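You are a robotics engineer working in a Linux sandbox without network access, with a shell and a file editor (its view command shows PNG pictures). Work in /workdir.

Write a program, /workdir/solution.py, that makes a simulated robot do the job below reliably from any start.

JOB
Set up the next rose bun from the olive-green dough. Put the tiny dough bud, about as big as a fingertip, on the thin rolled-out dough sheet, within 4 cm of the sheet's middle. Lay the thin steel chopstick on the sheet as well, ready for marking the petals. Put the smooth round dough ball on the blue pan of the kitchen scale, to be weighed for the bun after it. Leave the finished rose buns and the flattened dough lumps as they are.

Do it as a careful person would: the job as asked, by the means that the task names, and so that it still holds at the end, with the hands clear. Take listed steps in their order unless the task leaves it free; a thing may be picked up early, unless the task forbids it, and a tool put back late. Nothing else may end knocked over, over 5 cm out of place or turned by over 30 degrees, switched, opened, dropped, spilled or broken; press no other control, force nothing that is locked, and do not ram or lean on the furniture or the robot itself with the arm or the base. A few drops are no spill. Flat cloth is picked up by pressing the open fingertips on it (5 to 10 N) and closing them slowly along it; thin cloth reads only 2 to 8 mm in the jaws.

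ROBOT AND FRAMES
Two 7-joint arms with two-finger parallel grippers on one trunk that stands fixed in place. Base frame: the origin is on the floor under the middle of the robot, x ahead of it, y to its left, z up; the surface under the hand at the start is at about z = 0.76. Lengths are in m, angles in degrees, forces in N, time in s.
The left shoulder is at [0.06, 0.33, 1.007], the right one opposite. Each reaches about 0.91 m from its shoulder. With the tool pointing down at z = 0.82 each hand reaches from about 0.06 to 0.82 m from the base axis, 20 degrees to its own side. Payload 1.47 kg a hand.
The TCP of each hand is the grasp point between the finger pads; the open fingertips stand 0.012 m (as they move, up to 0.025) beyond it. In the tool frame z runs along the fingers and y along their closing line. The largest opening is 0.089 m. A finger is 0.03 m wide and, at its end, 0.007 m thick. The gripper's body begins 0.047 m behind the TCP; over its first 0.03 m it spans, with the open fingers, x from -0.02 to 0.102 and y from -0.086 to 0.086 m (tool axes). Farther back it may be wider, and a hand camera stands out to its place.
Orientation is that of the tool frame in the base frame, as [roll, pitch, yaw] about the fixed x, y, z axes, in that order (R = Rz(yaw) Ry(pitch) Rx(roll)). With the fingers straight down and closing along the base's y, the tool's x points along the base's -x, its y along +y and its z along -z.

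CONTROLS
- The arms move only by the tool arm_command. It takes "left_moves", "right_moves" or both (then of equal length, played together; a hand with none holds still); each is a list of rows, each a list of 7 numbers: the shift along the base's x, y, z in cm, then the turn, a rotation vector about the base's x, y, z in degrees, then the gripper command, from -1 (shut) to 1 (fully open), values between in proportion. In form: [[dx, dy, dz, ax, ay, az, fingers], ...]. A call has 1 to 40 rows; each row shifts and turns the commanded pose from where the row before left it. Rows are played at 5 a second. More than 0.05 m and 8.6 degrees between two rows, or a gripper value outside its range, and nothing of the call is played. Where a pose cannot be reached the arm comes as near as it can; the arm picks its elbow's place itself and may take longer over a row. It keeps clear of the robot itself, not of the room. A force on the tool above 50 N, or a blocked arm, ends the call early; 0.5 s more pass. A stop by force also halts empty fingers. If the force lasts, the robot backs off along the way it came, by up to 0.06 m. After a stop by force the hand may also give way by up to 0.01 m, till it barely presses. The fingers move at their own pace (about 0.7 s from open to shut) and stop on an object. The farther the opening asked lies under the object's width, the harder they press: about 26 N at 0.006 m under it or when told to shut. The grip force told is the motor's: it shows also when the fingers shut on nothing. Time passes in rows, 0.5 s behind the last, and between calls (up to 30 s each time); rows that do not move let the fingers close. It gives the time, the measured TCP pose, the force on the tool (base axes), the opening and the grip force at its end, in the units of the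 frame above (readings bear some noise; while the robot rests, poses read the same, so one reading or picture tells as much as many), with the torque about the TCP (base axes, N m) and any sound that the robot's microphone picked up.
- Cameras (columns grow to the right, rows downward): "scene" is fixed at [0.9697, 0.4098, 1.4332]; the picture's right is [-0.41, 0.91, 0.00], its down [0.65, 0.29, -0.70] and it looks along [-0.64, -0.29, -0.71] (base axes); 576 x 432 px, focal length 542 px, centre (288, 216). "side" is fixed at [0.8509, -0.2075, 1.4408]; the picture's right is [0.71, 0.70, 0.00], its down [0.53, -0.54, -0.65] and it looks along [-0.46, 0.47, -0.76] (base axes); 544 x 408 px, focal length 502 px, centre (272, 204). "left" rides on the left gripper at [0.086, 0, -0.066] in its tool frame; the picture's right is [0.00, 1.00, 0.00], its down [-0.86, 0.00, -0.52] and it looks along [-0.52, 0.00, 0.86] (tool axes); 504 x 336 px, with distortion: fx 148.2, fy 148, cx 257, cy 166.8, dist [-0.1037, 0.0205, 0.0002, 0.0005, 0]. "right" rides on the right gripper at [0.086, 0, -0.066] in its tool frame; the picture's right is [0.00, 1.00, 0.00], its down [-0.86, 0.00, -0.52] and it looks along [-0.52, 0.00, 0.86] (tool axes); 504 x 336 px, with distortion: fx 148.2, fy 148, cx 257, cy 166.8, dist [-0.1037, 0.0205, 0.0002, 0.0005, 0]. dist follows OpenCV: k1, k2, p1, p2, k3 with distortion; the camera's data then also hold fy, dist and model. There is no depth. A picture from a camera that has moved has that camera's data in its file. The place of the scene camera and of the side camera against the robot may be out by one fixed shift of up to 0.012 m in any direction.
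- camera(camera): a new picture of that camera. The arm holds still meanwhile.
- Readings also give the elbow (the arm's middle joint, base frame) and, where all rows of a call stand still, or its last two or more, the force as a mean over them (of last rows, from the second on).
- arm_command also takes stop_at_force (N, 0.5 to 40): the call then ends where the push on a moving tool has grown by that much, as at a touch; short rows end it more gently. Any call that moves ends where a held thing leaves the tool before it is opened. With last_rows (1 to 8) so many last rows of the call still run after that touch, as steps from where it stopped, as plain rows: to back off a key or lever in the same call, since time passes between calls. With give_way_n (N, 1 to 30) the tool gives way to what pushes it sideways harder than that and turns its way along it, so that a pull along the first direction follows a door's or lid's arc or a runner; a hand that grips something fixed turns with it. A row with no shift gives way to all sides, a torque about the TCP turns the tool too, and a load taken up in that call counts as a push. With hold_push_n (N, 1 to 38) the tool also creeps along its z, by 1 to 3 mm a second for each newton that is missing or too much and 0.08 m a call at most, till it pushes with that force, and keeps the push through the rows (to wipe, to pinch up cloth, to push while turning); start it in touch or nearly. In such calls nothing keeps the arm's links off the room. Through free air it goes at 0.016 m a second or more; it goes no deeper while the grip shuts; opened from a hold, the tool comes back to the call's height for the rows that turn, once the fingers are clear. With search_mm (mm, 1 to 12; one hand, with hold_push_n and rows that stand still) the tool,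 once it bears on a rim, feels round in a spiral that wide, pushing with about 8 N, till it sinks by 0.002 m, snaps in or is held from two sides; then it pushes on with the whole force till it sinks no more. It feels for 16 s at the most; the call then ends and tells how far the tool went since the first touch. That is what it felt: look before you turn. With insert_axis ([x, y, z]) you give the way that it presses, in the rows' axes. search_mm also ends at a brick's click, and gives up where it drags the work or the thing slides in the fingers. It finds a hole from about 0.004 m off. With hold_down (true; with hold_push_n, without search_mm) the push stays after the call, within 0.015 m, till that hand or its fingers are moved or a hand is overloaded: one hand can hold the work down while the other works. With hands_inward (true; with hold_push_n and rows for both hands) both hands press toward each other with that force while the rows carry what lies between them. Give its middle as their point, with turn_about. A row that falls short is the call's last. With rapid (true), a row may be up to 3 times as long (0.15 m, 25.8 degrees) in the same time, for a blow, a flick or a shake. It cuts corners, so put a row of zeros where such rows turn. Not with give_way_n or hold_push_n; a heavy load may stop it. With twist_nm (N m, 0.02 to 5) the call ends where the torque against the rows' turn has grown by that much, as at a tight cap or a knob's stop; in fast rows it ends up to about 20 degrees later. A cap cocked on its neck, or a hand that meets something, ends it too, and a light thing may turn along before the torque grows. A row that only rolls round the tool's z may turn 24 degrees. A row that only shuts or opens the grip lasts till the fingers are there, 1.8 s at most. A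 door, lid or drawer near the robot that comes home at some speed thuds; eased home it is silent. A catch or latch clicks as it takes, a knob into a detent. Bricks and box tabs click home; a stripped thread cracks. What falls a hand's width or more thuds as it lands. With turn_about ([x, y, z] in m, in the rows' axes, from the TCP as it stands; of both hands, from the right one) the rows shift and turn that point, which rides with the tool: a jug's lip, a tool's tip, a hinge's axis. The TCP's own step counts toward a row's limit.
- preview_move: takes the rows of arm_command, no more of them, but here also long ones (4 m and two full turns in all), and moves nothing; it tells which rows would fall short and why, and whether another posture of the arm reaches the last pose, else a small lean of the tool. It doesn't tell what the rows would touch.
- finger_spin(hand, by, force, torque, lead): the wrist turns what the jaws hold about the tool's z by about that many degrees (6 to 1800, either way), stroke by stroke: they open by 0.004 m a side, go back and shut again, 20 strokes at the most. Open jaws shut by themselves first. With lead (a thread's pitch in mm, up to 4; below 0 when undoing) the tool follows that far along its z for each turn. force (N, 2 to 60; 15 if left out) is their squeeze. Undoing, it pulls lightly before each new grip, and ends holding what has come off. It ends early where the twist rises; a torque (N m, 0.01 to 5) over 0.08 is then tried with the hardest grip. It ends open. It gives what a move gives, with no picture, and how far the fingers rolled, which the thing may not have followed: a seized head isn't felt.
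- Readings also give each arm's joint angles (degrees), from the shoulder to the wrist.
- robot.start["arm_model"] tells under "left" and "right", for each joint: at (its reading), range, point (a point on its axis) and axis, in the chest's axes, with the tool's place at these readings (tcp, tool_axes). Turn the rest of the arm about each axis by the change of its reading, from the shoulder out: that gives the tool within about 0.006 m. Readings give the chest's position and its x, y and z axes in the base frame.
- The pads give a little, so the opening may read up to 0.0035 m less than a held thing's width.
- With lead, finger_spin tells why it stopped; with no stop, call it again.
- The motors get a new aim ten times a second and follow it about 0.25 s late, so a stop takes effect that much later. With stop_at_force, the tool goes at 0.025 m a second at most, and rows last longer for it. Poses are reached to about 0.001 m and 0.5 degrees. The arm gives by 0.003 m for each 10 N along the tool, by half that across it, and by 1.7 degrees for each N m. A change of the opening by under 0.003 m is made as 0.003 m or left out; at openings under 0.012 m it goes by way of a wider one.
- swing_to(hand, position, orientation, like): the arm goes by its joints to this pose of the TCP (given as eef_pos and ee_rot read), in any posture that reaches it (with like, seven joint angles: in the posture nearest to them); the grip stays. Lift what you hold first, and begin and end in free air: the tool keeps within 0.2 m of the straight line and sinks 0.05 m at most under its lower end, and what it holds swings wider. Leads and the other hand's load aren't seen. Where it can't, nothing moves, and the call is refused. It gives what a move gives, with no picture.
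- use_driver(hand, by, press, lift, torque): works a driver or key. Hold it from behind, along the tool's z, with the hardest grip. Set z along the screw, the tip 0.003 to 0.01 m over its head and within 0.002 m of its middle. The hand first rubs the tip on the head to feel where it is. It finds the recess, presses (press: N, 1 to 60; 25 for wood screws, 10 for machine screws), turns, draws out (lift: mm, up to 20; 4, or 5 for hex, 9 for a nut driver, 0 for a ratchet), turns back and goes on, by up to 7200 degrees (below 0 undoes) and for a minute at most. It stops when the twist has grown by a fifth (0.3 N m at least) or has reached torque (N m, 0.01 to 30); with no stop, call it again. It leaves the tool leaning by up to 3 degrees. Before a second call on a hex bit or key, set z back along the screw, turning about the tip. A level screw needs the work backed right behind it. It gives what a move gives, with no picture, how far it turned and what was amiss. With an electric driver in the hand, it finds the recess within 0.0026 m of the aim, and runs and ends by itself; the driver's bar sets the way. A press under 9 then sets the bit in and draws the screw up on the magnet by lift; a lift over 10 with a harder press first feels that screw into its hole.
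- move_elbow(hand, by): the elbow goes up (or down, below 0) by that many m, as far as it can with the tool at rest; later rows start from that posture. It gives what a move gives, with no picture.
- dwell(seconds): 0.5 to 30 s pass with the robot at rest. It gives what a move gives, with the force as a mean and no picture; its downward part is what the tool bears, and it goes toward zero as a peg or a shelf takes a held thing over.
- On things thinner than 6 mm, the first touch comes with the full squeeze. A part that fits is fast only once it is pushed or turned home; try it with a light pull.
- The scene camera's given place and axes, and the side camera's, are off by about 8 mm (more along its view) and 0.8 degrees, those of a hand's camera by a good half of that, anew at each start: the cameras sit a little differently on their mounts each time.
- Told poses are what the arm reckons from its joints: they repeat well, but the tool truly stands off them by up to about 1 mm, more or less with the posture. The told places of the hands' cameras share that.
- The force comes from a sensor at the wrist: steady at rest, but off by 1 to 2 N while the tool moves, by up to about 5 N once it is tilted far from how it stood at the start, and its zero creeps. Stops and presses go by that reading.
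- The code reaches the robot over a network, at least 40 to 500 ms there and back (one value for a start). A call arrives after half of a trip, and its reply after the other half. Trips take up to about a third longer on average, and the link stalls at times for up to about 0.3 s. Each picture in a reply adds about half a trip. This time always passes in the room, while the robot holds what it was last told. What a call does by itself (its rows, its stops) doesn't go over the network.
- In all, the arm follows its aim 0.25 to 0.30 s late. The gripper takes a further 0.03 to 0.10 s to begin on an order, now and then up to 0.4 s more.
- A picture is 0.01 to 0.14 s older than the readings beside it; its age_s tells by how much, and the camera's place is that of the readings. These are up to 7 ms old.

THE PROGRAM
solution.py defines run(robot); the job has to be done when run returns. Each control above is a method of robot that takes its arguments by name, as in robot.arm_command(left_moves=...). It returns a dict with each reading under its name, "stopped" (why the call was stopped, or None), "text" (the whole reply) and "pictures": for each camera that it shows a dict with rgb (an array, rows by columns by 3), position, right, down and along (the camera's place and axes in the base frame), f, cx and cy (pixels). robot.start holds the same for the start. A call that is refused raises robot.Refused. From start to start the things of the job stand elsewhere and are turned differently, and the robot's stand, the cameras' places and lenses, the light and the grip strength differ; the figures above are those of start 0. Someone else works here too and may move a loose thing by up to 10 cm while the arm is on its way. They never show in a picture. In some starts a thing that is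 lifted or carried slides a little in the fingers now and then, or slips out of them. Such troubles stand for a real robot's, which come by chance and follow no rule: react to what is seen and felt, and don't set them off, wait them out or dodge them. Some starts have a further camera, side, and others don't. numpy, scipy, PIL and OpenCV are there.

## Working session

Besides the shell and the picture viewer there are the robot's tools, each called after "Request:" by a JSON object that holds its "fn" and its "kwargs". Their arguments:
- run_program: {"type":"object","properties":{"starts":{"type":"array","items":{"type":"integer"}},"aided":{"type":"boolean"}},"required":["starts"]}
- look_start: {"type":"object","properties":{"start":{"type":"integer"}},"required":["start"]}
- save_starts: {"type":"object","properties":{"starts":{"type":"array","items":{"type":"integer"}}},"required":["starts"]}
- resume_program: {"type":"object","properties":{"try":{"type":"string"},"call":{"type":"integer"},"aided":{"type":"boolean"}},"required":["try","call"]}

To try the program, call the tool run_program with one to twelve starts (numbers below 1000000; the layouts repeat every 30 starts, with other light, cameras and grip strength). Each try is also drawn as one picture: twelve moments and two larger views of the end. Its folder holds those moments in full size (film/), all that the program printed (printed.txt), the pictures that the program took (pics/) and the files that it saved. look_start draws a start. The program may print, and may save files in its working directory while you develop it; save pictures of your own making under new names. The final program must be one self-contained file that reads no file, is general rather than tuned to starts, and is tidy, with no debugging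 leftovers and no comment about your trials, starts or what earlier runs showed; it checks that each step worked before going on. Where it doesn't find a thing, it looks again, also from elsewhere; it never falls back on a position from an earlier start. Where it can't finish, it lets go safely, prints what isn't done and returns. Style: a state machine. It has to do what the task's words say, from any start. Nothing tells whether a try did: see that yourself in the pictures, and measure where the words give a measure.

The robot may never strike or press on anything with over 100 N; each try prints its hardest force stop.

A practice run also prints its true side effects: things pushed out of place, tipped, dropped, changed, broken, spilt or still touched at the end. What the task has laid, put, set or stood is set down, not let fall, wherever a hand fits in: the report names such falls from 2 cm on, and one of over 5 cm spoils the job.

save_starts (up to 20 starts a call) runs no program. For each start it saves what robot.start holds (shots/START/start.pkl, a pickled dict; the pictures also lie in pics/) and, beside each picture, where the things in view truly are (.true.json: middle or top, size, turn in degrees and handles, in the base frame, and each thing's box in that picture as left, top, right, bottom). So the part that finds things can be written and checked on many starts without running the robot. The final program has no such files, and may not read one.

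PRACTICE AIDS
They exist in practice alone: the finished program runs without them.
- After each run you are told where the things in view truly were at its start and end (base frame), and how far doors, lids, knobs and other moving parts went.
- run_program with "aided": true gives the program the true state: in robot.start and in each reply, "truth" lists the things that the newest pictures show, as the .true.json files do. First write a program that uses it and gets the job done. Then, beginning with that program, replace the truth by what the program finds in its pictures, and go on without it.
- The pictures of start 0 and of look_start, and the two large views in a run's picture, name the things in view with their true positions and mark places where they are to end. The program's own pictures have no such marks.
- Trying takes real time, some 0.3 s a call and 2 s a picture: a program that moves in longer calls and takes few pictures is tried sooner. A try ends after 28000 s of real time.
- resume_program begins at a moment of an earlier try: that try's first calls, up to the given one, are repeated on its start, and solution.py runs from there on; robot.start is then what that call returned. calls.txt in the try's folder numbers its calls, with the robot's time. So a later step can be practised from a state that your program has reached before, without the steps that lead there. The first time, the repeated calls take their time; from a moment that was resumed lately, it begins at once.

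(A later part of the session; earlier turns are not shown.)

View /workdir/dev/right.png

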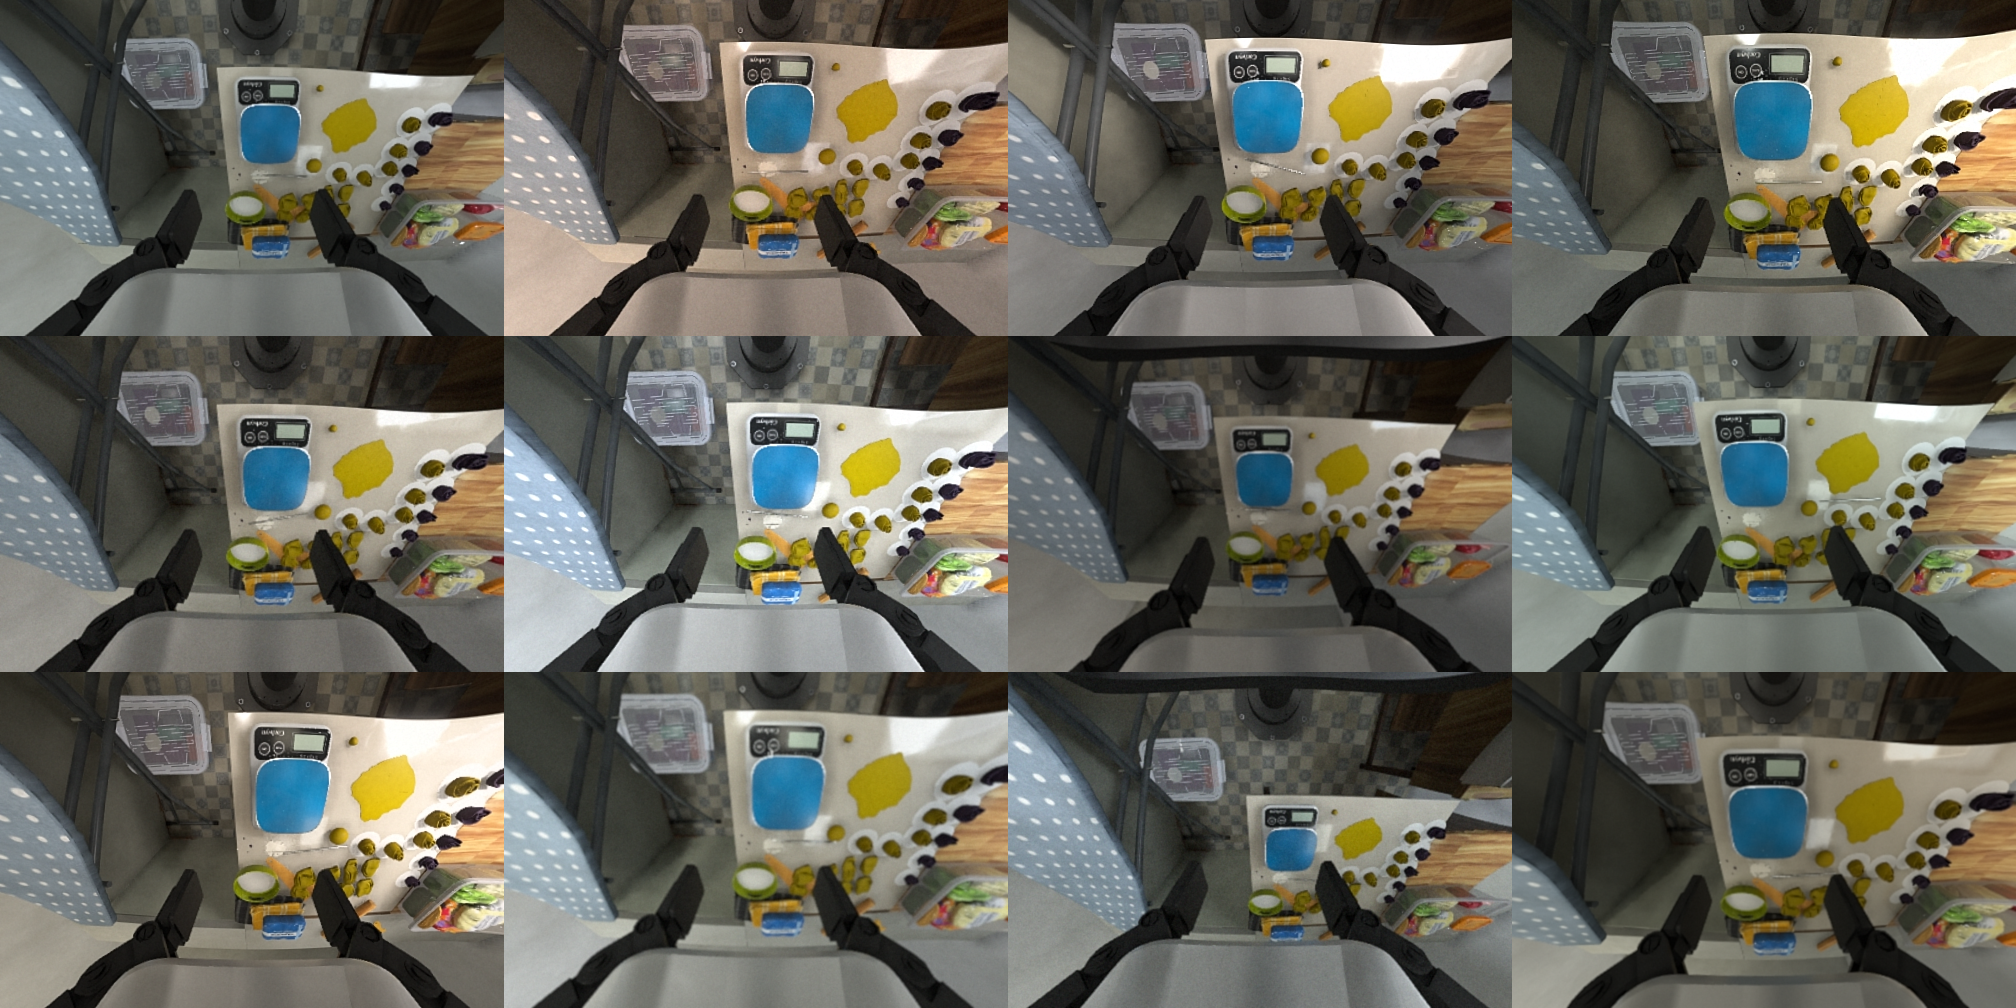

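```bash
cd /workdir; cat > dev/base.py <<'E'
import numpy as np, pickle
from scipy.spatial.transform import Rotation as Rot
FULL=0.0887
def down(yaw): return Rot.from_euler('xyz',[180,0,180+yaw],degrees=True)
class B:
    def __init__(s,robot):
        s.r=robot; s.last=robot.start; s.g={'left':1.0,'right':1.0}; s.log=[]; s.truth={}
        s.upd(robot.start)
    def upd(s,o):
        if 'left_eef_pos' in o: s.last=o
        tr=o.get('truth')
        if tr:
            if isinstance(tr,dict): tr=tr.get('things',tr)
            for t in tr: s.truth[t['name']]=t
        return o
    def pos(s,h): return np.array(s.last[h+'_eef_pos'])
    def rot(s,h): return Rot.from_euler('xyz',s.last[h+'_ee_rot'],degrees=True)
    def rows(s,h,p,yaw=None,step=0.03):
        d=np.array(p)-s.pos(h)
        rv=np.zeros(3) if yaw is None else ((down(yaw) if np.isscalar(yaw) else yaw)*s.rot(h).inv()).as_rotvec(degrees=True)
        n=int(max(1,np.ceil(np.linalg.norm(d)/step),np.ceil(np.linalg.norm(rv)/8)))
        return [list(d*100/n)+list(rv/n)+[s.g[h]]]*n
    def move(s,h,p,yaw=None,step=0.03,**k):
        o=s.upd(s.r.arm_command(**{h+'_moves':s.rows(h,p,yaw,step)},**k))
        s.say(h,'move',np.round(p,4)); return o
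    def grip(s,h,w,n=1):
        s.g[h]=float(np.clip(2*w/FULL-1,-1,1))
        o=s.upd(s.r.arm_command(**{h+'_moves':[[0]*6+[s.g[h]]]*n}))
        s.say(h,'grip',w); return o
    def say(s,h,*a):
        o=s.last
        print(*a,'| t',o['t'],o[h+'_eef_pos'],o[h+'_ee_rot'],'F',o[h+'_contact_force'],'w',o[h+'_opening'],'g',o[h+'_grip_force'],o['stopped'] or '',list(o.get('pictures',{})) or '')
    def pic(s,c,tag=''):
        o=s.upd(s.r.camera(camera=c))
        s.log.append(dict(tag=tag,cam=c,pic=o['pictures'][c],state={k:v for k,v in s.last.items() if k not in('pictures','truth')},truth=dict(s.truth)))
        return o
    def save(s): pickle.dump(s.log,open('log.pkl','wb'))
E
cat dev/base.py > solution.py; cat >> solution.py <<'E'
def run(robot):
    b=B(robot); h='left'
    T=lambda n:np.array(b.truth[n]['centre'])
    bud,ball,st,sh=T('dough bud'),T('dough ball'),T('steel chopstick'),T('dough sheet')
    o=b.move('right',[0.36,-0.28,1.08],0)
    print(o['text']); print(o.keys())
    b.move(h,[0.50,0.12,0.95],0); o=b.pic(h,'over'); print(o.keys()); b.pic('scene','over'); b.pic('right','over')
    b.move(h,[bud[0],bud[1],0.88],0); b.pic(h,'bud88')
    b.grip(h,0.04); b.pic(h,'w40')
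    b.grip(h,0.0); b.pic(h,'w0')
    b.grip(h,0.03)
    b.move(h,[bud[0],bud[1],0.82],0); b.pic(h,'bud82')
    b.move(h,[bud[0],bud[1],0.795],0)
    b.move(h,[bud[0],bud[1],0.775],0,step=0.002,stop_at_force=3); b.pic(h,'budtouch')
    b.move(h,b.pos(h)+[0,0,0.002],0)
    for w in (0.021,0.018,0.015,0.012):
        b.grip(h,w,2)
    b.pic(h,'budgrip')
    b.move(h,b.pos(h)+[0,0,0.02],0); b.pic(h,'budlift')
    b.move(h,[sh[0]-0.02,sh[1],b.pos(h)[2]],0); b.pic(h,'budover')
    b.move(h,b.pos(h)-[0,0,0.019],0,step=0.003,stop_at_force=2)
    b.grip(h,0.03)
    b.move(h,b.pos(h)+[0,0,0.08],0); b.pic(h,'budput')
    b.grip(h,0.065)
    b.move(h,[ball[0],ball[1],0.87],0); b.pic(h,'ball87')
    b.move(h,[ball[0],ball[1],0.79],0); b.pic(h,'balldown')
    for w in (0.05,0.047,0.044,0.041,0.038):
        b.grip(h,w,2)
    b.move(h,b.pos(h)+[0,0,0.05],0); b.pic(h,'balllift')
    pan=np.array(b.truth["scale's pan"]['top'])
    b.move(h,[pan[0],pan[1],b.pos(h)[2]],0); b.pic(h,'ballover')
    b.move(h,b.pos(h)-[0,0,0.02],0,step=0.002,stop_at_force=2)
    b.grip(h,0.065)
    b.move(h,b.pos(h)+[0,0,0.07],0); b.pic(h,'ballput')
    b.move(h,[st[0],st[1],0.88],0); b.pic(h,'stick88')
    b.move(h,[st[0],st[1],0.88],-90); b.pic(h,'stick88r')
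    b.grip(h,0.03)
    b.move(h,[st[0],st[1],0.82],-90); b.pic(h,'stick82r')
    b.move(h,[st[0],st[1],0.9],-90)
    b.save()
E
```

```text
(no output)
```

Request:
{"fn": "run_program", "kwargs": {"starts": [0], "aided": true}}

```text
start 0: the program ran to its end; ended at 60 s after 57 calls; force stops 0; side effects: none; picture: runs/003_start0/film.png
truly, at the start (base frame, m): dough bud middle [0.39, 0.13, 0.765]; dough sheet middle [0.481, 0.229, 0.761], its own corners [[0.432, 0.279, 0.761], [0.444, 0.169, 0.761], [0.549, 0.202, 0.761], [0.517, 0.291, 0.761]], 100% lying open; steel chopstick middle [0.629, 0.055, 0.763], turned -92.0 degrees; dough ball middle [0.59, 0.15, 0.774]; scale's pan top [0.497, 0.018, 0.795], turned -88.0 degrees; fresh rose bun middle [0.54, 0.398, 0.771]; fresh rose bun middle [0.464, 0.402, 0.77]; fresh rose bun middle [0.526, 0.472, 0.771]; paper liner middle [0.543, 0.397, 0.76], its own corners [[0.513, 0.426, 0.76], [0.515, 0.368, 0.76], [0.572, 0.368, 0.761], [0.571, 0.425, 0.76]], 100% lying open; fresh rose bun middle [0.601, 0.399, 0.772]; fresh rose bun middle [0.445, 0.474, 0.771]; paper liner middle [0.461, 0.406, 0.76], its own corners [[0.432, 0.435, 0.76], [0.431, 0.377, 0.76], [0.49, 0.378, 0.76], [0.49, 0.436, 0.76]], 100% lying open; paper liner middle [0.525, 0.468, 0.76], its own corners [[0.497, 0.497, 0.76], [0.495, 0.438, 0.76], [0.554, 0.44, 0.76], [0.554, 0.497, 0.76]], 100% lying open; paper liner middle [0.448, 0.473, 0.76], its own corners [[0.418, 0.502, 0.76], [0.419, 0.444, 0.76], [0.477, 0.443, 0.76], [0.476, 0.501, 0.76]], 100% lying open; fresh rose bun middle [0.608, 0.474, 0.771]; paper liner middle [0.601, 0.396, 0.76], its own corners [[0.572, 0.425, 0.76], [0.572, 0.367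, 0.76], [0.63, 0.367, 0.76], [0.63, 0.425, 0.76]], 100% lying open
truly, at the end (base frame, m): dough bud middle [0.454, 0.238, 0.768]; dough sheet middle [0.481, 0.229, 0.761], its own corners [[0.432, 0.279, 0.761], [0.444, 0.169, 0.761], [0.549, 0.202, 0.761], [0.517, 0.291, 0.761]], 100% lying open; steel chopstick middle [0.629, 0.055, 0.763], turned -92.0 degrees; dough ball middle [0.497, 0.019, 0.809]; scale's pan top [0.497, 0.017, 0.795], turned -89.0 degrees; dough piece middle [0.737, 0.092, 0.769]; dough crumb middle [0.627, -0.064, 0.762], turned -90.0 degrees; wide dough scraper middle [0.762, 0.072, 0.761], turned -90.0 degrees; dough piece middle [0.729, 0.167, 0.768]; kitchen scale middle [0.47, 0.013, 0.777], turned -90.0 degrees; paper liner middle [0.747, -0.047, 0.764], its own corners [[0.71, -0.01, 0.764], [0.711, -0.084, 0.764], [0.783, -0.083, 0.764], [0.783, -0.011, 0.764]], 100% lying open; jar lid middle [0.752, -0.05, 0.775], turned -90.0 degrees; paper liner middle [0.749, -0.05, 0.764], its own corners [[0.71, -0.011, 0.764], [0.709, -0.09, 0.764], [0.789, -0.089, 0.764], [0.788, -0.011, 0.764]], 100% lying open; paper liner middle [0.755, -0.05, 0.765], its own corners [[0.726, -0.021, 0.765], [0.726, -0.079, 0.765], [0.785, -0.08, 0.765], [0.785, -0.02, 0.765]], 100% lying open; dough piece middle [0.798, 0.086, 0.77]; paper liner middle [0.761, -0.052, 0.765], its own corners [[0.732, -0.023, 0.765], [0.732, -0.081, 0.765], [0.79, -0.08, 0.765], [0.791, -0.022, 0.765]], 100% lying open
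truly, parts that move: scale's TARE key slides from 0 (shut) to 2 (open) mm: -0 at the start, -0 to -0 on the way, -0 at the end; scale's ON key slides from 0 (shut) to 2 (open) mm: -0 at the start, -0 to -0 on the way, -0 at the end
3, 0.3, 0.2] w 0.0101 g 0.2  
move [0.4615 0.2291 0.7875] | t 28.9 [0.4617, 0.2287, 0.7881] [-179.9, 0.0, 179.9] F [-0.1, 0.0, 0.4] w 0.0101 g 0.6  
grip 0.03 | t 30.0 [0.4617, 0.2287, 0.7882] [-179.9, 0.0, 179.9] F [0.0, 0.2, 0.0] w 0.0301 g 0.0  
move [0.4617 0.2287 0.8682] | t 31.3 [0.4608, 0.2292, 0.8681] [-179.9, 0.1, 179.9] F [0.0, -0.2, -0.3] w 0.0301 g 0.0  
grip 0.065 | t 32.5 [0.4609, 0.2291, 0.8681] [-179.9, 0.0, 179.9] F [0.0, -0.1, 0.0] w 0.0652 g 0.0  
move [0.59 0.15 0.87] | t 34.4 [0.5907, 0.1498, 0.8689] [179.9, -0.1, -180.0] F [0.1, -0.2, 0.0] w 0.0652 g 0.1  
move [0.59 0.15 0.79] | t 35.9 [0.5891, 0.15, 0.7907] [179.9, 0.0, -180.0] F [0.1, 0.0, 0.0] w 0.0652 g 0.0  
grip 0.05 | t 37.3 [0.5895, 0.1493, 0.7904] [179.9, 0.1, -180.0] F [0.1, 0.0, 0.1] w 0.05 g 0.0  
grip 0.047 | t 38.4 [0.5895, 0.1493, 0.7904] [179.9, 0.0, -180.0] F [0.1, 0.2, 0.1] w 0.0468 g 0.2  
grip 0.044 | t 39.5 [0.5895, 0.1493, 0.7904] [179.9, 0.1, -180.0] F [-0.1, 0.0, 0.1] w 0.0439 g 0.0  
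grip 0.041 | t 40.7 [0.5895, 0.1493, 0.7905] [179.9, 0.1, -180.0] F [0.1, 0.2, 0.3] w 0.0392 g 0.4  
grip 0.038 | t 42.9 [0.5895, 0.1493, 0.7905] [179.9, 0.1, -180.0] F [0.1, 0.0, 0.2] w 0.036 g 1.2  
move [0.5895 0.1493 0.8405] | t 44.1 [0.59, 0.1496, 0.8411] [179.9, 0.1, -180.0] F [-0.2, 0.3, -0.8] w 0.036 g 0.7  
move [0.497  0.018  0.8411] | t 46.4 [0.4965, 0.0172, 0.8414] [-179.7, 0.0, -179.9] F [-0.7, -1.1, -0.4] w 0.036 g 0.6  
move [0.4965 0.0172 0.8214] | t 49.4 [0.4972, 0.0186, 0.8258] [-180.0, -0.1, -179.9] F [-0.1, -0.2, 0.3] w 0.036 g 0.9 stopped in row 11 (left hand): the force on the tool changed by as much as was asked; the commanded pose now lies on the row's line, as far along as the tool got 
grip 0.065 | t 50.5 [0.4972, 0.0185, 0.8258] [-180.0, -0.1, -179.9] F [-0.1, -0.1, 0.2] w 0.0648 g 0.0  
move [0.4972 0.0185 0.8958] | t 51.8 [0.4969, 0.0184, 0.8954] [-180.0, -0.1, -179.9] F [-0.1, 0.4, 0.2] w 0.0648 g 0.1  
move [0.629 0.055 0.88 ] | t 53.6 [0.6286, 0.0551, 0.879] [179.9, 0.1, -180.0] F [0.0, 0.0, 0.1] w 0.0648 g 0.1  
move [0.629 0.055 0.88 ] | t 56.2 [0.6294, 0.0553, 0.8809] [179.9, 0.2, 125.5] F [-0.2, 0.6, 0.4] w 0.0648 g 0.1  
grip 0.03 | t 57.7 [0.6291, 0.0546, 0.8806] [179.9, 0.0, 125.7] F [-0.1, 0.2, 0.0] w 0.0301 g 0.1  
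move [0.629 0.055 0.82 ] | t 58.5 [0.629, 0.0546, 0.8806] [179.9, 0.0, 125.7] F [-0.1, 0.1, 0.1] w 0.0301 g 0.0  
move [0.629 0.055 0.9  ] | t 59.6 [0.629, 0.0546, 0.8806] [179.9, 0.0, 125.7] F [-0.1, 0.1, 0.1] w 0.0301 g 0.1
```

```bash
cd /workdir; ls runs/003_start0 runs/003_start0/pics | head -30; head -c 5200 runs/003_start0/printed.txt; cat > dev/show.py <<'E'
import pickle,sys,cv2,numpy as np
L=pickle.load(open(sys.argv[1]+'/log.pkl','rb'))
tags=sys.argv[3:] 
L=[l for l in L if l['cam'] in('left','right') and (not tags or l['tag'] in tags)]
n=int(sys.argv[2]); W=np.zeros((336*((len(L)+n-1)//n),504*n,3),np.uint8)
for i,l in enumerate(L):
    im=l['pic']['rgb'].copy(); cv2.putText(im,l['tag'],(5,15),0,0.5,(255,0,0),1)
    W[336*(i//n):336*(i//n+1),504*(i%n):504*(i%n+1)]=im
cv2.imwrite('dev/show.png',W[...,::-1])
E
python3 dev/show.py runs/003_start0 4
```

```text
runs/003_start0:
calls.txt
film
film.png
log.pkl
pics
printed.txt
solution.py

runs/003_start0/pics:
000_left.json
000_left.png
000_right.json
000_right.png
000_scene.json
000_scene.png
000_side.json
000_side.png
004_left.json
004_left.png
005_scene.json
005_scene.png
006_right.json
006_right.png
008_left.json
008_left.png
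010_left.json
010_left.png
013_left.json
013_left.png
move [ 0.36 -0.28  1.08] | t 2.8 [0.3593, -0.2801, 1.0803] [-180.0, -0.1, -180.0] F [-0.2, 0.3, 0.2] w 0.0887 g 0.1  
t: 2.8
left_eef_pos: [0.5102, 0.4143, 1.0066]
left_ee_rot: [180.0, 0.0, -180.0]
left_contact_force: [-0.2, 0.0, 0.0]
left_ft_torque: [0.0, -0.03, 0.0]
left_opening: 0.0887
left_grip_force: 0.1
left_joint angles: [85.9, -41.8, -75.3, 111.5, -40.4, 83.4, -159.0]
left_elbow: [0.097, 0.518, 1.2341]
right_eef_pos: [0.3593, -0.2801, 1.0803]
right_ee_rot: [-180.0, -0.1, -180.0]
right_contact_force: [-0.2, 0.3, 0.2]
right_ft_torque: [-0.04, -0.05, 0.01]
right_opening: 0.0887
right_grip_force: 0.1
right_joint angles: [15.7, -34.1, -4.5, 128.9, -2.5, 85.2, -167.8]
right_elbow: [-0.0549, -0.3671, 1.279]
right joints allow a turn about the tool's z of: [360.0, -90.0]
chest position: [-0.0001, 0.0002, 1.007]
chest axes: [[1.0, -0.0001, 0.0], [0.0001, 1.0, 0.0], [0.0, 0.0, 1.0]]
dict_keys(['stopped', 'text', 't', 'left_eef_pos', 'left_ee_rot', 'left_contact_force', 'left_ft_torque', 'left_opening', 'left_grip_force', 'left_joint angles', 'left_elbow', 'right_eef_pos', 'right_ee_rot', 'right_contact_force', 'right_ft_torque', 'right_opening', 'right_grip_force', 'right_joint angles', 'right_elbow', "right joints allow a turn about the tool's z of", 'chest position', 'chest axes', 'truth', 'pictures'])
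move [0.5  0.12 0.95] | t 6.2 [0.5008, 0.1221, 0.9492] [180.0, 0.0, -180.0] F [-0.2, -0.1, 0.0] w 0.0887 g 0.1  
dict_keys(['stopped', 'text', 'taken', 'truth', 'pictures'])
move [0.39 0.13 0.88] | t 9.3 [0.3889, 0.1277, 0.8808] [180.0, 0.0, -180.0] F [0.1, 0.0, 0.0] w 0.0887 g 0.0  
grip 0.04 | t 10.8 [0.389, 0.1278, 0.8809] [179.9, 0.0, -180.0] F [0.0, 0.0, -0.1] w 0.0396 g 0.1  
grip 0.0 | t 12.2 [0.389, 0.1278, 0.8809] [179.9, 0.0, -180.0] F [0.1, -0.1, 0.1] w 0.0 g 21.3  
grip 0.03 | t 13.5 [0.389, 0.1278, 0.8809] [179.9, 0.0, -180.0] F [-0.1, -0.1, 0.0] w 0.0301 g 0.1  
move [0.39 0.13 0.82] | t 14.8 [0.3902, 0.1306, 0.8196] [179.9, -0.1, -180.0] F [0.0, -0.2, 0.2] w 0.0301 g 0.1  
move [0.39  0.13  0.795] | t 15.9 [0.39, 0.1298, 0.7955] [179.9, -0.1, -180.0] F [0.1, 0.0, 0.3] w 0.0301 g 0.0  
move [0.39  0.13  0.775] | t 18.0 [0.3902, 0.1301, 0.785] [180.0, 0.0, -179.9] F [0.3, 0.0, 0.7] w 0.0301 g 0.1 stopped in row 7 (left hand): the force on the tool changed by as much as was asked; the commanded pose now lies on the row's line, as far along as the tool got 
move [0.3902 0.1301 0.787 ] | t 19.0 [0.3899, 0.1297, 0.7868] [180.0, 0.0, -180.0] F [0.0, -0.1, -0.1] w 0.0301 g 0.1  
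grip 0.021 | t 20.3 [0.3899, 0.1299, 0.7867] [-179.6, 0.2, 180.0] F [0.0, -0.1, -0.1] w 0.0209 g 0.1  
grip 0.018 | t 21.4 [0.3899, 0.1299, 0.7867] [-179.6, 0.2, 180.0] F [-0.1, 0.1, -0.1] w 0.018 g 0.1  
grip 0.015 | t 22.4 [0.3899, 0.1299, 0.7867] [-179.6, 0.2, 180.0] F [-0.2, 0.0, -0.2] w 0.0148 g 0.0  
grip 0.012 | t 23.7 [0.3899, 0.1299, 0.7867] [-179.6, 0.2, 180.0] F [0.0, 0.2, 0.0] w 0.0101 g 0.5  
move [0.3899 0.1299 0.8067] | t 24.8 [0.3896, 0.1299, 0.8067] [-180.0, 0.1, -180.0] F [-0.1, -0.1, 0.2] w 0.0101 g 0.3  
move [0.461  0.229  0.8067] | t 26.7 [0.4615, 0.2291, 0.8065] [179.7, -0.3, 179.9] F [-0.3, 0.3, 0.2] w 0.0101 g 0.2  
move [0.4615 0.2291 0.7875] | t 28.9 [0.4617, 0.2287, 0.7881] [-179.9, 0.0, 179.9] F [-0.1, 0.0, 0.4] w 0.0101 g 0.6  
grip 0.03 | t 30.0 [0.4617, 0.2287, 0.7882] [-179.9, 0.0, 179.9] F [0.0, 0.2, 0.0] w 0.0301 g 0.0  
move [0.4617 0.2287 0.8682] | t 31.3 [0.4608, 0.2292, 0.8681] [-179.9, 0.1, 179.9] F [0.0, -0.2, -0.3] w 0.0301 g 0.0  
grip 0.065 | t 32.5 [0.4609, 0.2291, 0.8681] [-179.9, 0.0, 179.9] F [0.0, -0.1, 0.0] w 0.0652 g 0.0  
move [0.59 0.15 0.87] | t 34.4 [0.5907, 0.1498, 0.8689] [179.9, -0.1, -180.0] F [0.1, -0.2, 0.0] w 0.0652 g 0.1  
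move [0.59 0.15 0.79] | t 35.9 [0.5891, 0.15, 0.7907] [179.9, 0.0, -180.0] F [0.1, 0.0, 0.0] w 0.0652 g 0.0  
grip 0.05 | t 37.3 [0.5895, 0.1493, 0.7904] [179.9, 0.1, -180.0] F [0.1, 0.0, 0.1] w 0.05 g 0.0  
grip 0.047 | t 38.4 [0.5895, 0.1493, 0.7904] [179.9, 0.0, -180.0] F [0.1, 0.2, 0.1] w 0.0468 g 0.2  
grip 0.044 | t 39.5 [0.5895, 0.1493, 0.7904] [179.9, 0.1, -180.0] F [-0.1, 0.0, 0.1] w 0.0439 g 0.0  
grip 0.041 | t 40.7 [0.5895, 0.1493, 0.7905] [179.9, 0.1, -180.0] F [0.1, 0.2, 0.3] w 0.0392 g 0.4  
grip 0.038 | t 42.9 [0.5895, 0.1493, 0.7905] [179.9, 0.1, -180.0] F [0.1, 0.0, 0.2] w 0.036 g 1.2  
move [0.5895 0.1493 0.8405] | t 44.1 [0.59, 0.1496, 0.8411] [179.9, 0.1, -180.0] F [-0.2, 0.3, -0.8] w 0.036 g 0.7  
move [0.497  0.018  0.8411] | t 46.4 [0.4965, 0.0172, 0.8414] [-179.7, 0.0, -179.9] F [-0.7, -1.1, -0.4] w 0.036 g 0.6  
move [0.4965 0.0172 0.8214] | t 49.4 [0.4972, 0.0186, 0.8258] [-180.0, -0.1, -179.9] F [-0.1, -0.2, 0.3] w 0.036 g 0.9 stopped in row 11 (left hand): the force on the tool changed by as much as was asked; the commanded pose now lies on the row's line, as far along as the tool got 
grip 0.065 | t 50.5 [0.4972, 0.0185, 0.8258] [-180.0, -0.1, -179.9] F [-0.1, -0.1, 0.2] w 0.0648 g 0.0  
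move [0.4972 0.0185 0.8958] | t 51.8 [0.4969, 0.0184, 0.8954] [-180.0, -0.1, -179.9] F [-0.1, 0.4, 0.2] w 0.0648 g 0.1  
move [0.629 0.055 0.88 ] | t 53.6 [0.6286, 0.0551, 0.879] [179.9, 0.1, -180.0] F [0.0, 0.0, 0.1] w 0.0648 g 0
```

View /workdir/dev/show.png

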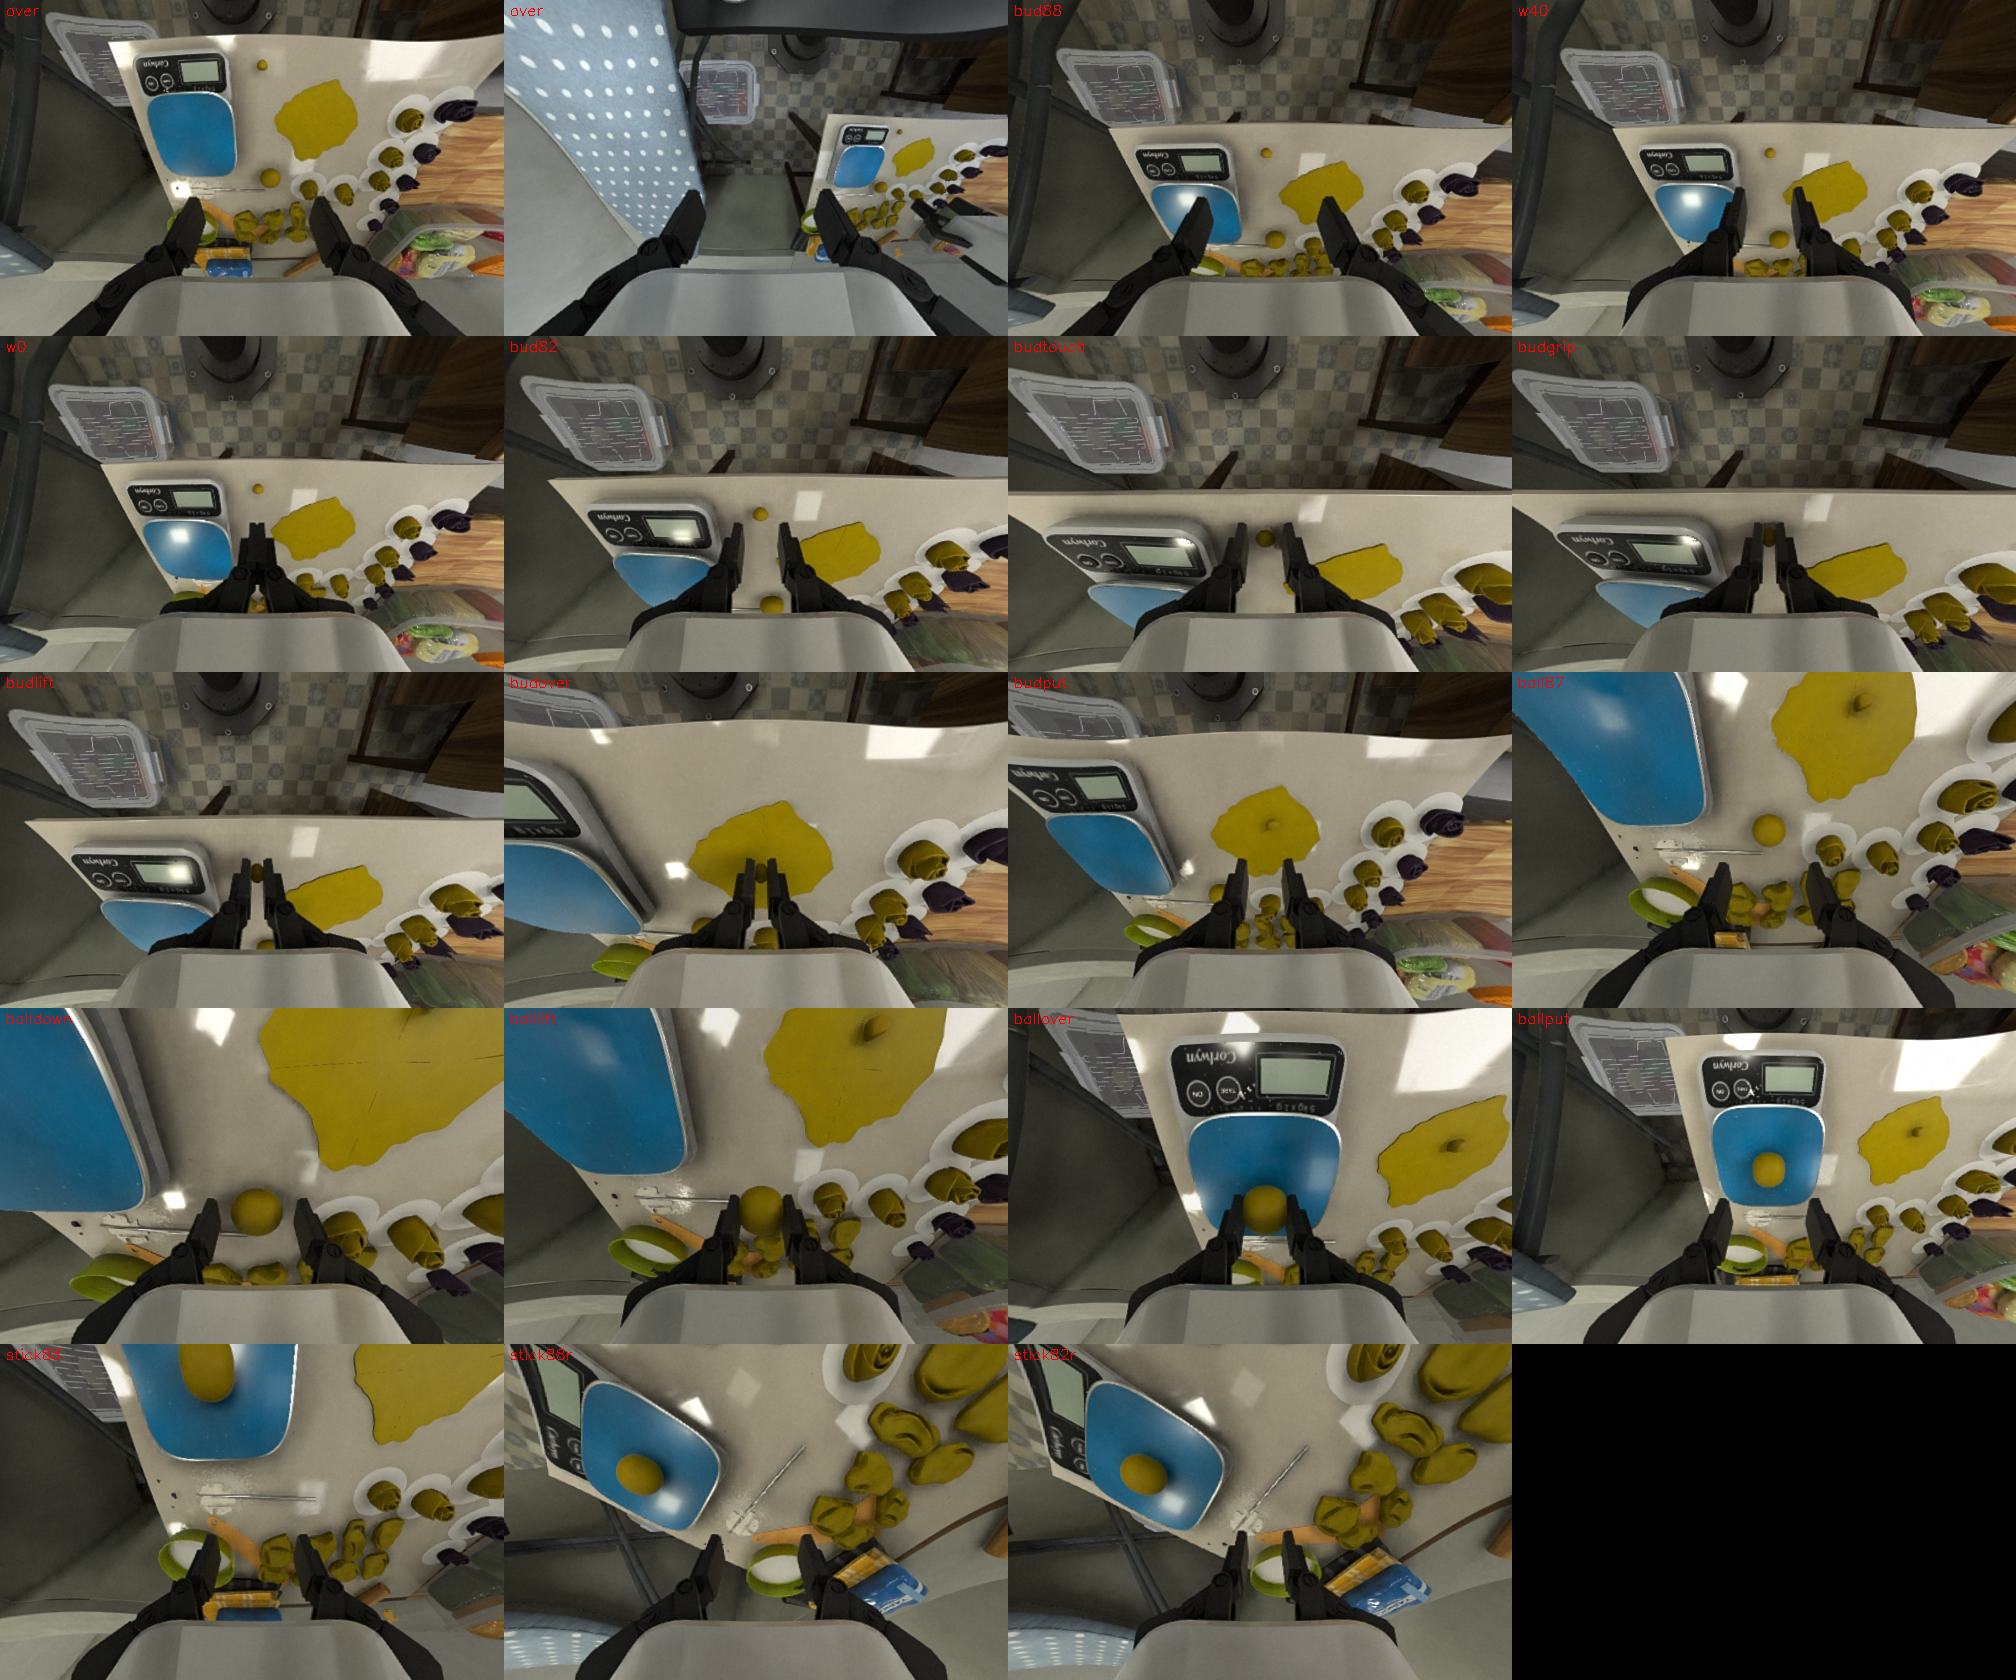

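```bash
cd /workdir; cat > dev/base.py <<'E'
import numpy as np, pickle
from scipy.spatial.transform import Rotation as Rot
FULL=0.0887
def down(yaw): return Rot.from_euler('xyz',[180,0,180+yaw],degrees=True)
class B:
    def __init__(s,robot):
        s.r=robot; s.last=robot.start; s.g={'left':1.0,'right':1.0}; s.log=[]; s.truth={}; s.txt=open('trace.txt','w')
        s.upd(robot.start); s.cmd={h:(s.pos(h),s.rot(h)) for h in s.g}
    def upd(s,o):
        if 'left_eef_pos' in o: s.last=o
        tr=o.get('truth')
        if tr:
            if isinstance(tr,dict): tr=tr.get('things',tr)
            s.all=tr
            for t in tr:
                n=t['name']
                if n in('dough bud','dough ball','steel chopstick','dough sheet',"scale's pan") and n in s.truth:
                    k='top' if 'pan' in n else 'centre'
                    if np.linalg.norm(np.subtract(t[k],s.truth[n][k]))>0.004: print('   TRUTH',n,s.truth[n][k],'->',t[k],t.get('yaw'),file=s.txt)
                s.truth[n]=t
        return o
    def pos(s,h): return np.array(s.last[h+'_eef_pos'])
    def rot(s,h): return Rot.from_euler('xyz',s.last[h+'_ee_rot'],degrees=True)
    def move(s,h,p,yaw=None,step=0.03,still=1,**k):
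        p=np.array(p,float); p0,r0=s.cmd[h]
        r=r0 if yaw is None else (down(yaw) if np.isscalar(yaw) else yaw)
        d=p-p0; rv=(r*r0.inv()).as_rotvec(degrees=True)
        n=int(max(1,np.ceil(np.linalg.norm(d)/step),np.ceil(np.linalg.norm(rv)/8)))
        rows=[list(d*100/n)+list(rv/n)+[s.g[h]]]*n+[[0]*6+[s.g[h]]]*still
        o=s.upd(s.r.arm_command(**{h+'_moves':rows},**k))
        s.cmd[h]=(s.pos(h),s.rot(h)) if o['stopped'] else (p,r)
        s.say(h,'move',np.round(p,4)); return o
    def grip(s,h,w,n=1):
        s.g[h]=float(np.clip(2*w/FULL-1,-1,1))
        o=s.upd(s.r.arm_command(**{h+'_moves':[[0]*6+[s.g[h]]]*n}))
        s.say(h,'grip',w); return o
    def say(s,h,*a):
        o=s.last
        ex=[l for l in o['text'].split('\n') if not l.startswith(('t:','left_','right_','chest','truth')) and 'allow a turn' not in l]
        print(*a,'| t',o['t'],o[h+'_eef_pos'],o[h+'_ee_rot'],'F',o[h+'_contact_force'],'w',o[h+'_opening'],'g',o[h+'_grip_force'],'j7',o[h+'_joint angles'][6],(o['stopped'] or '')[:90],str(ex)[:200] if ex and not o['stopped'] else '',file=s.txt,flush=True)
    def pic(s,c,tag=''):
        o=s.upd(s.r.camera(camera=c))
        print('pic',tag,file=s.txt)
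        s.log.append(dict(tag=tag,cam=c,pic=o['pictures'][c],state={k:v for k,v in s.last.items() if k not in('pictures','truth')},truth=dict(s.truth),all=s.all))
        return o
    def save(s): pickle.dump(s.log,open('log.pkl','wb'))
E
cat dev/base.py > solution.py; cat >> solution.py <<'E'
def run(robot):
    b=B(robot); h='left'
    T=lambda n:np.array(b.truth[n]['centre'])
    P=lambda:np.array(b.truth["scale's pan"]['top'])
    sh=T('dough sheet'); m=(sh+P())/2
    b.move('right',[0.30,-0.32,1.10],0)
    b.move(h,[m[0]+0.02,m[1],0.95],0,still=2); b.pic(h,'over')
    b.move(h,[m[0]+0.13,m[1]-0.05,0.92],0,still=2); b.pic(h,'over2')
    b.move(h,[m[0]+0.13,m[1]+0.08,0.92],0,still=2); b.pic(h,'over3')
    b.move(h,[m[0]-0.01,m[1]+0.03,0.86],0,still=2); b.pic(h,'cal_open')
    b.grip(h,0.0,3); b.pic(h,'cal_shut')
    b.grip(h,0.03,2)
    def approach(name,yawf,zs,tag):
        for z in zs:
            for k in range(3):
                c=T(name); b.move(h,[c[0],c[1],z],yawf(),still=2); b.pic(h,f'{tag}{int(z*100)}')
                if np.linalg.norm(T(name)-c)<0.004: break
                b.move(h,b.cmd[h][0]*[1,1,0]+[0,0,0.86])
        return T(name)
    for a in range(3):
        b.grip(h,0.03,2)
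        c=approach('dough bud',lambda:0,(0.87,0.815),'bud')
        b.move(h,[c[0],c[1],0.791],0,still=0)
        b.move(h,[c[0],c[1],0.780],0,step=0.002,stop_at_force=2.5,still=0)
        z0=b.pos(h)[2]
        b.move(h,[c[0],c[1],z0+0.0015],0)
        for w in (0.018,0.015,0.012): b.grip(h,w,2)
        o=b.move(h,[c[0],c[1],z0+0.017],0,step=0.01); b.pic(h,'budlift')
        if T('dough bud')[2]<0.772: b.move(h,[c[0],c[1],0.86],0); continue
        sh=T('dough sheet')
        o=b.move(h,[sh[0]-0.018,sh[1],z0+0.017],0,step=0.02); b.pic(h,'budover')
        if T('dough bud')[2]<0.772: b.move(h,b.cmd[h][0]+[0,0,0.06],0); b.pic(h,'budlost'); continue
        b.move(h,[sh[0]-0.018,sh[1],z0+0.003],0,step=0.003,stop_at_force=2)
        b.grip(h,0.016,2); b.grip(h,0.026,2)
        b.move(h,b.cmd[h][0]+[0,0,0.03],0,step=0.01); b.pic(h,'budput1')
        b.move(h,b.cmd[h][0]+[0.05,0,0.05],0,still=2); b.pic(h,'budput2')
        print('bud',b.truth['dough bud'],file=b.txt)
        break
    for a in range(3):
        b.grip(h,0.018,2)
        c=T('steel chopstick')
        b.move(h,[min(c[0]+0.02,0.68),c[1],0.88],0,still=2); b.pic(h,'stick_y0')
        yw=lambda:b.truth['steel chopstick']['yaw']%180
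        c=approach('steel chopstick',yw,(0.88,0.83),'stick')
        b.move(h,[c[0],c[1],0.791],yw(),still=0,step=0.004,stop_at_force=4)
        b.move(h,[c[0],c[1],0.780],yw(),step=0.002,stop_at_force=2.5,still=0)
        z0=b.pos(h)[2]
        b.move(h,[c[0],c[1],z0+0.0007]); b.pic(h,'stickdown')
        b.grip(h,0.0,2)
        b.move(h,[c[0],c[1],z0+0.045],step=0.01); b.pic(h,'sticklift')
        if T('steel chopstick')[2]<0.78: b.move(h,[c[0],c[1],0.87]); continue
        sh=T('dough sheet'); bud=T('dough bud')
        x=max(sh[0]+0.008,bud[0]+0.03)
        b.move(h,[x,sh[1],z0+0.045],90,step=0.02); b.pic(h,'stickover')
        if T('steel chopstick')[2]<0.78: b.move(h,b.cmd[h][0]+[0,0,0.04]); b.pic(h,'sticklost'); continue
        b.move(h,[x,sh[1],z0+0.01],90,step=0.01,still=0)
        b.move(h,[x,sh[1],z0],90,step=0.002,stop_at_force=2,still=0)
        b.grip(h,0.016,2)
        b.move(h,b.cmd[h][0]+[0,0,0.03],step=0.01); b.pic(h,'stickput1')
        b.move(h,b.cmd[h][0]+[0,0.03,0.06],still=2); b.pic(h,'stickput2')
        break
    for a in range(3):
        b.grip(h,0.062,2)
        c=approach('dough ball',lambda:0,(0.88,0.83),'ball')
        b.move(h,[c[0],c[1],0.788],0,step=0.004,stop_at_force=4)
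        for w in (0.047,0.044,0.041,0.038): b.grip(h,w,2)
        b.move(h,[c[0],c[1],0.832],step=0.01); b.pic(h,'balllift')
        if T('dough ball')[2]<0.79: b.move(h,[c[0],c[1],0.87]); continue
        p=P(); o=b.move(h,[p[0],p[1],0.832],step=0.02); b.pic(h,'ballover')
        if o['stopped']: b.move(h,b.cmd[h][0]+[0,0,0.05]); b.pic(h,'balllost'); continue
        b.move(h,[p[0],p[1],0.821],step=0.002,stop_at_force=2,still=0)
        b.grip(h,0.06,2)
        b.move(h,b.cmd[h][0]+[0,0,0.07],step=0.015); b.pic(h,'ballput')
        break
    b.move(h,[m[0]+0.05,m[1]+0.05,0.93],0,still=2); b.pic(h,'final'); b.pic('scene','final')
    for n in('dough bud','dough ball','steel chopstick'): print(b.truth[n],file=b.txt)
    b.save(); b.txt.close()
E
```

```text
(no output)
```

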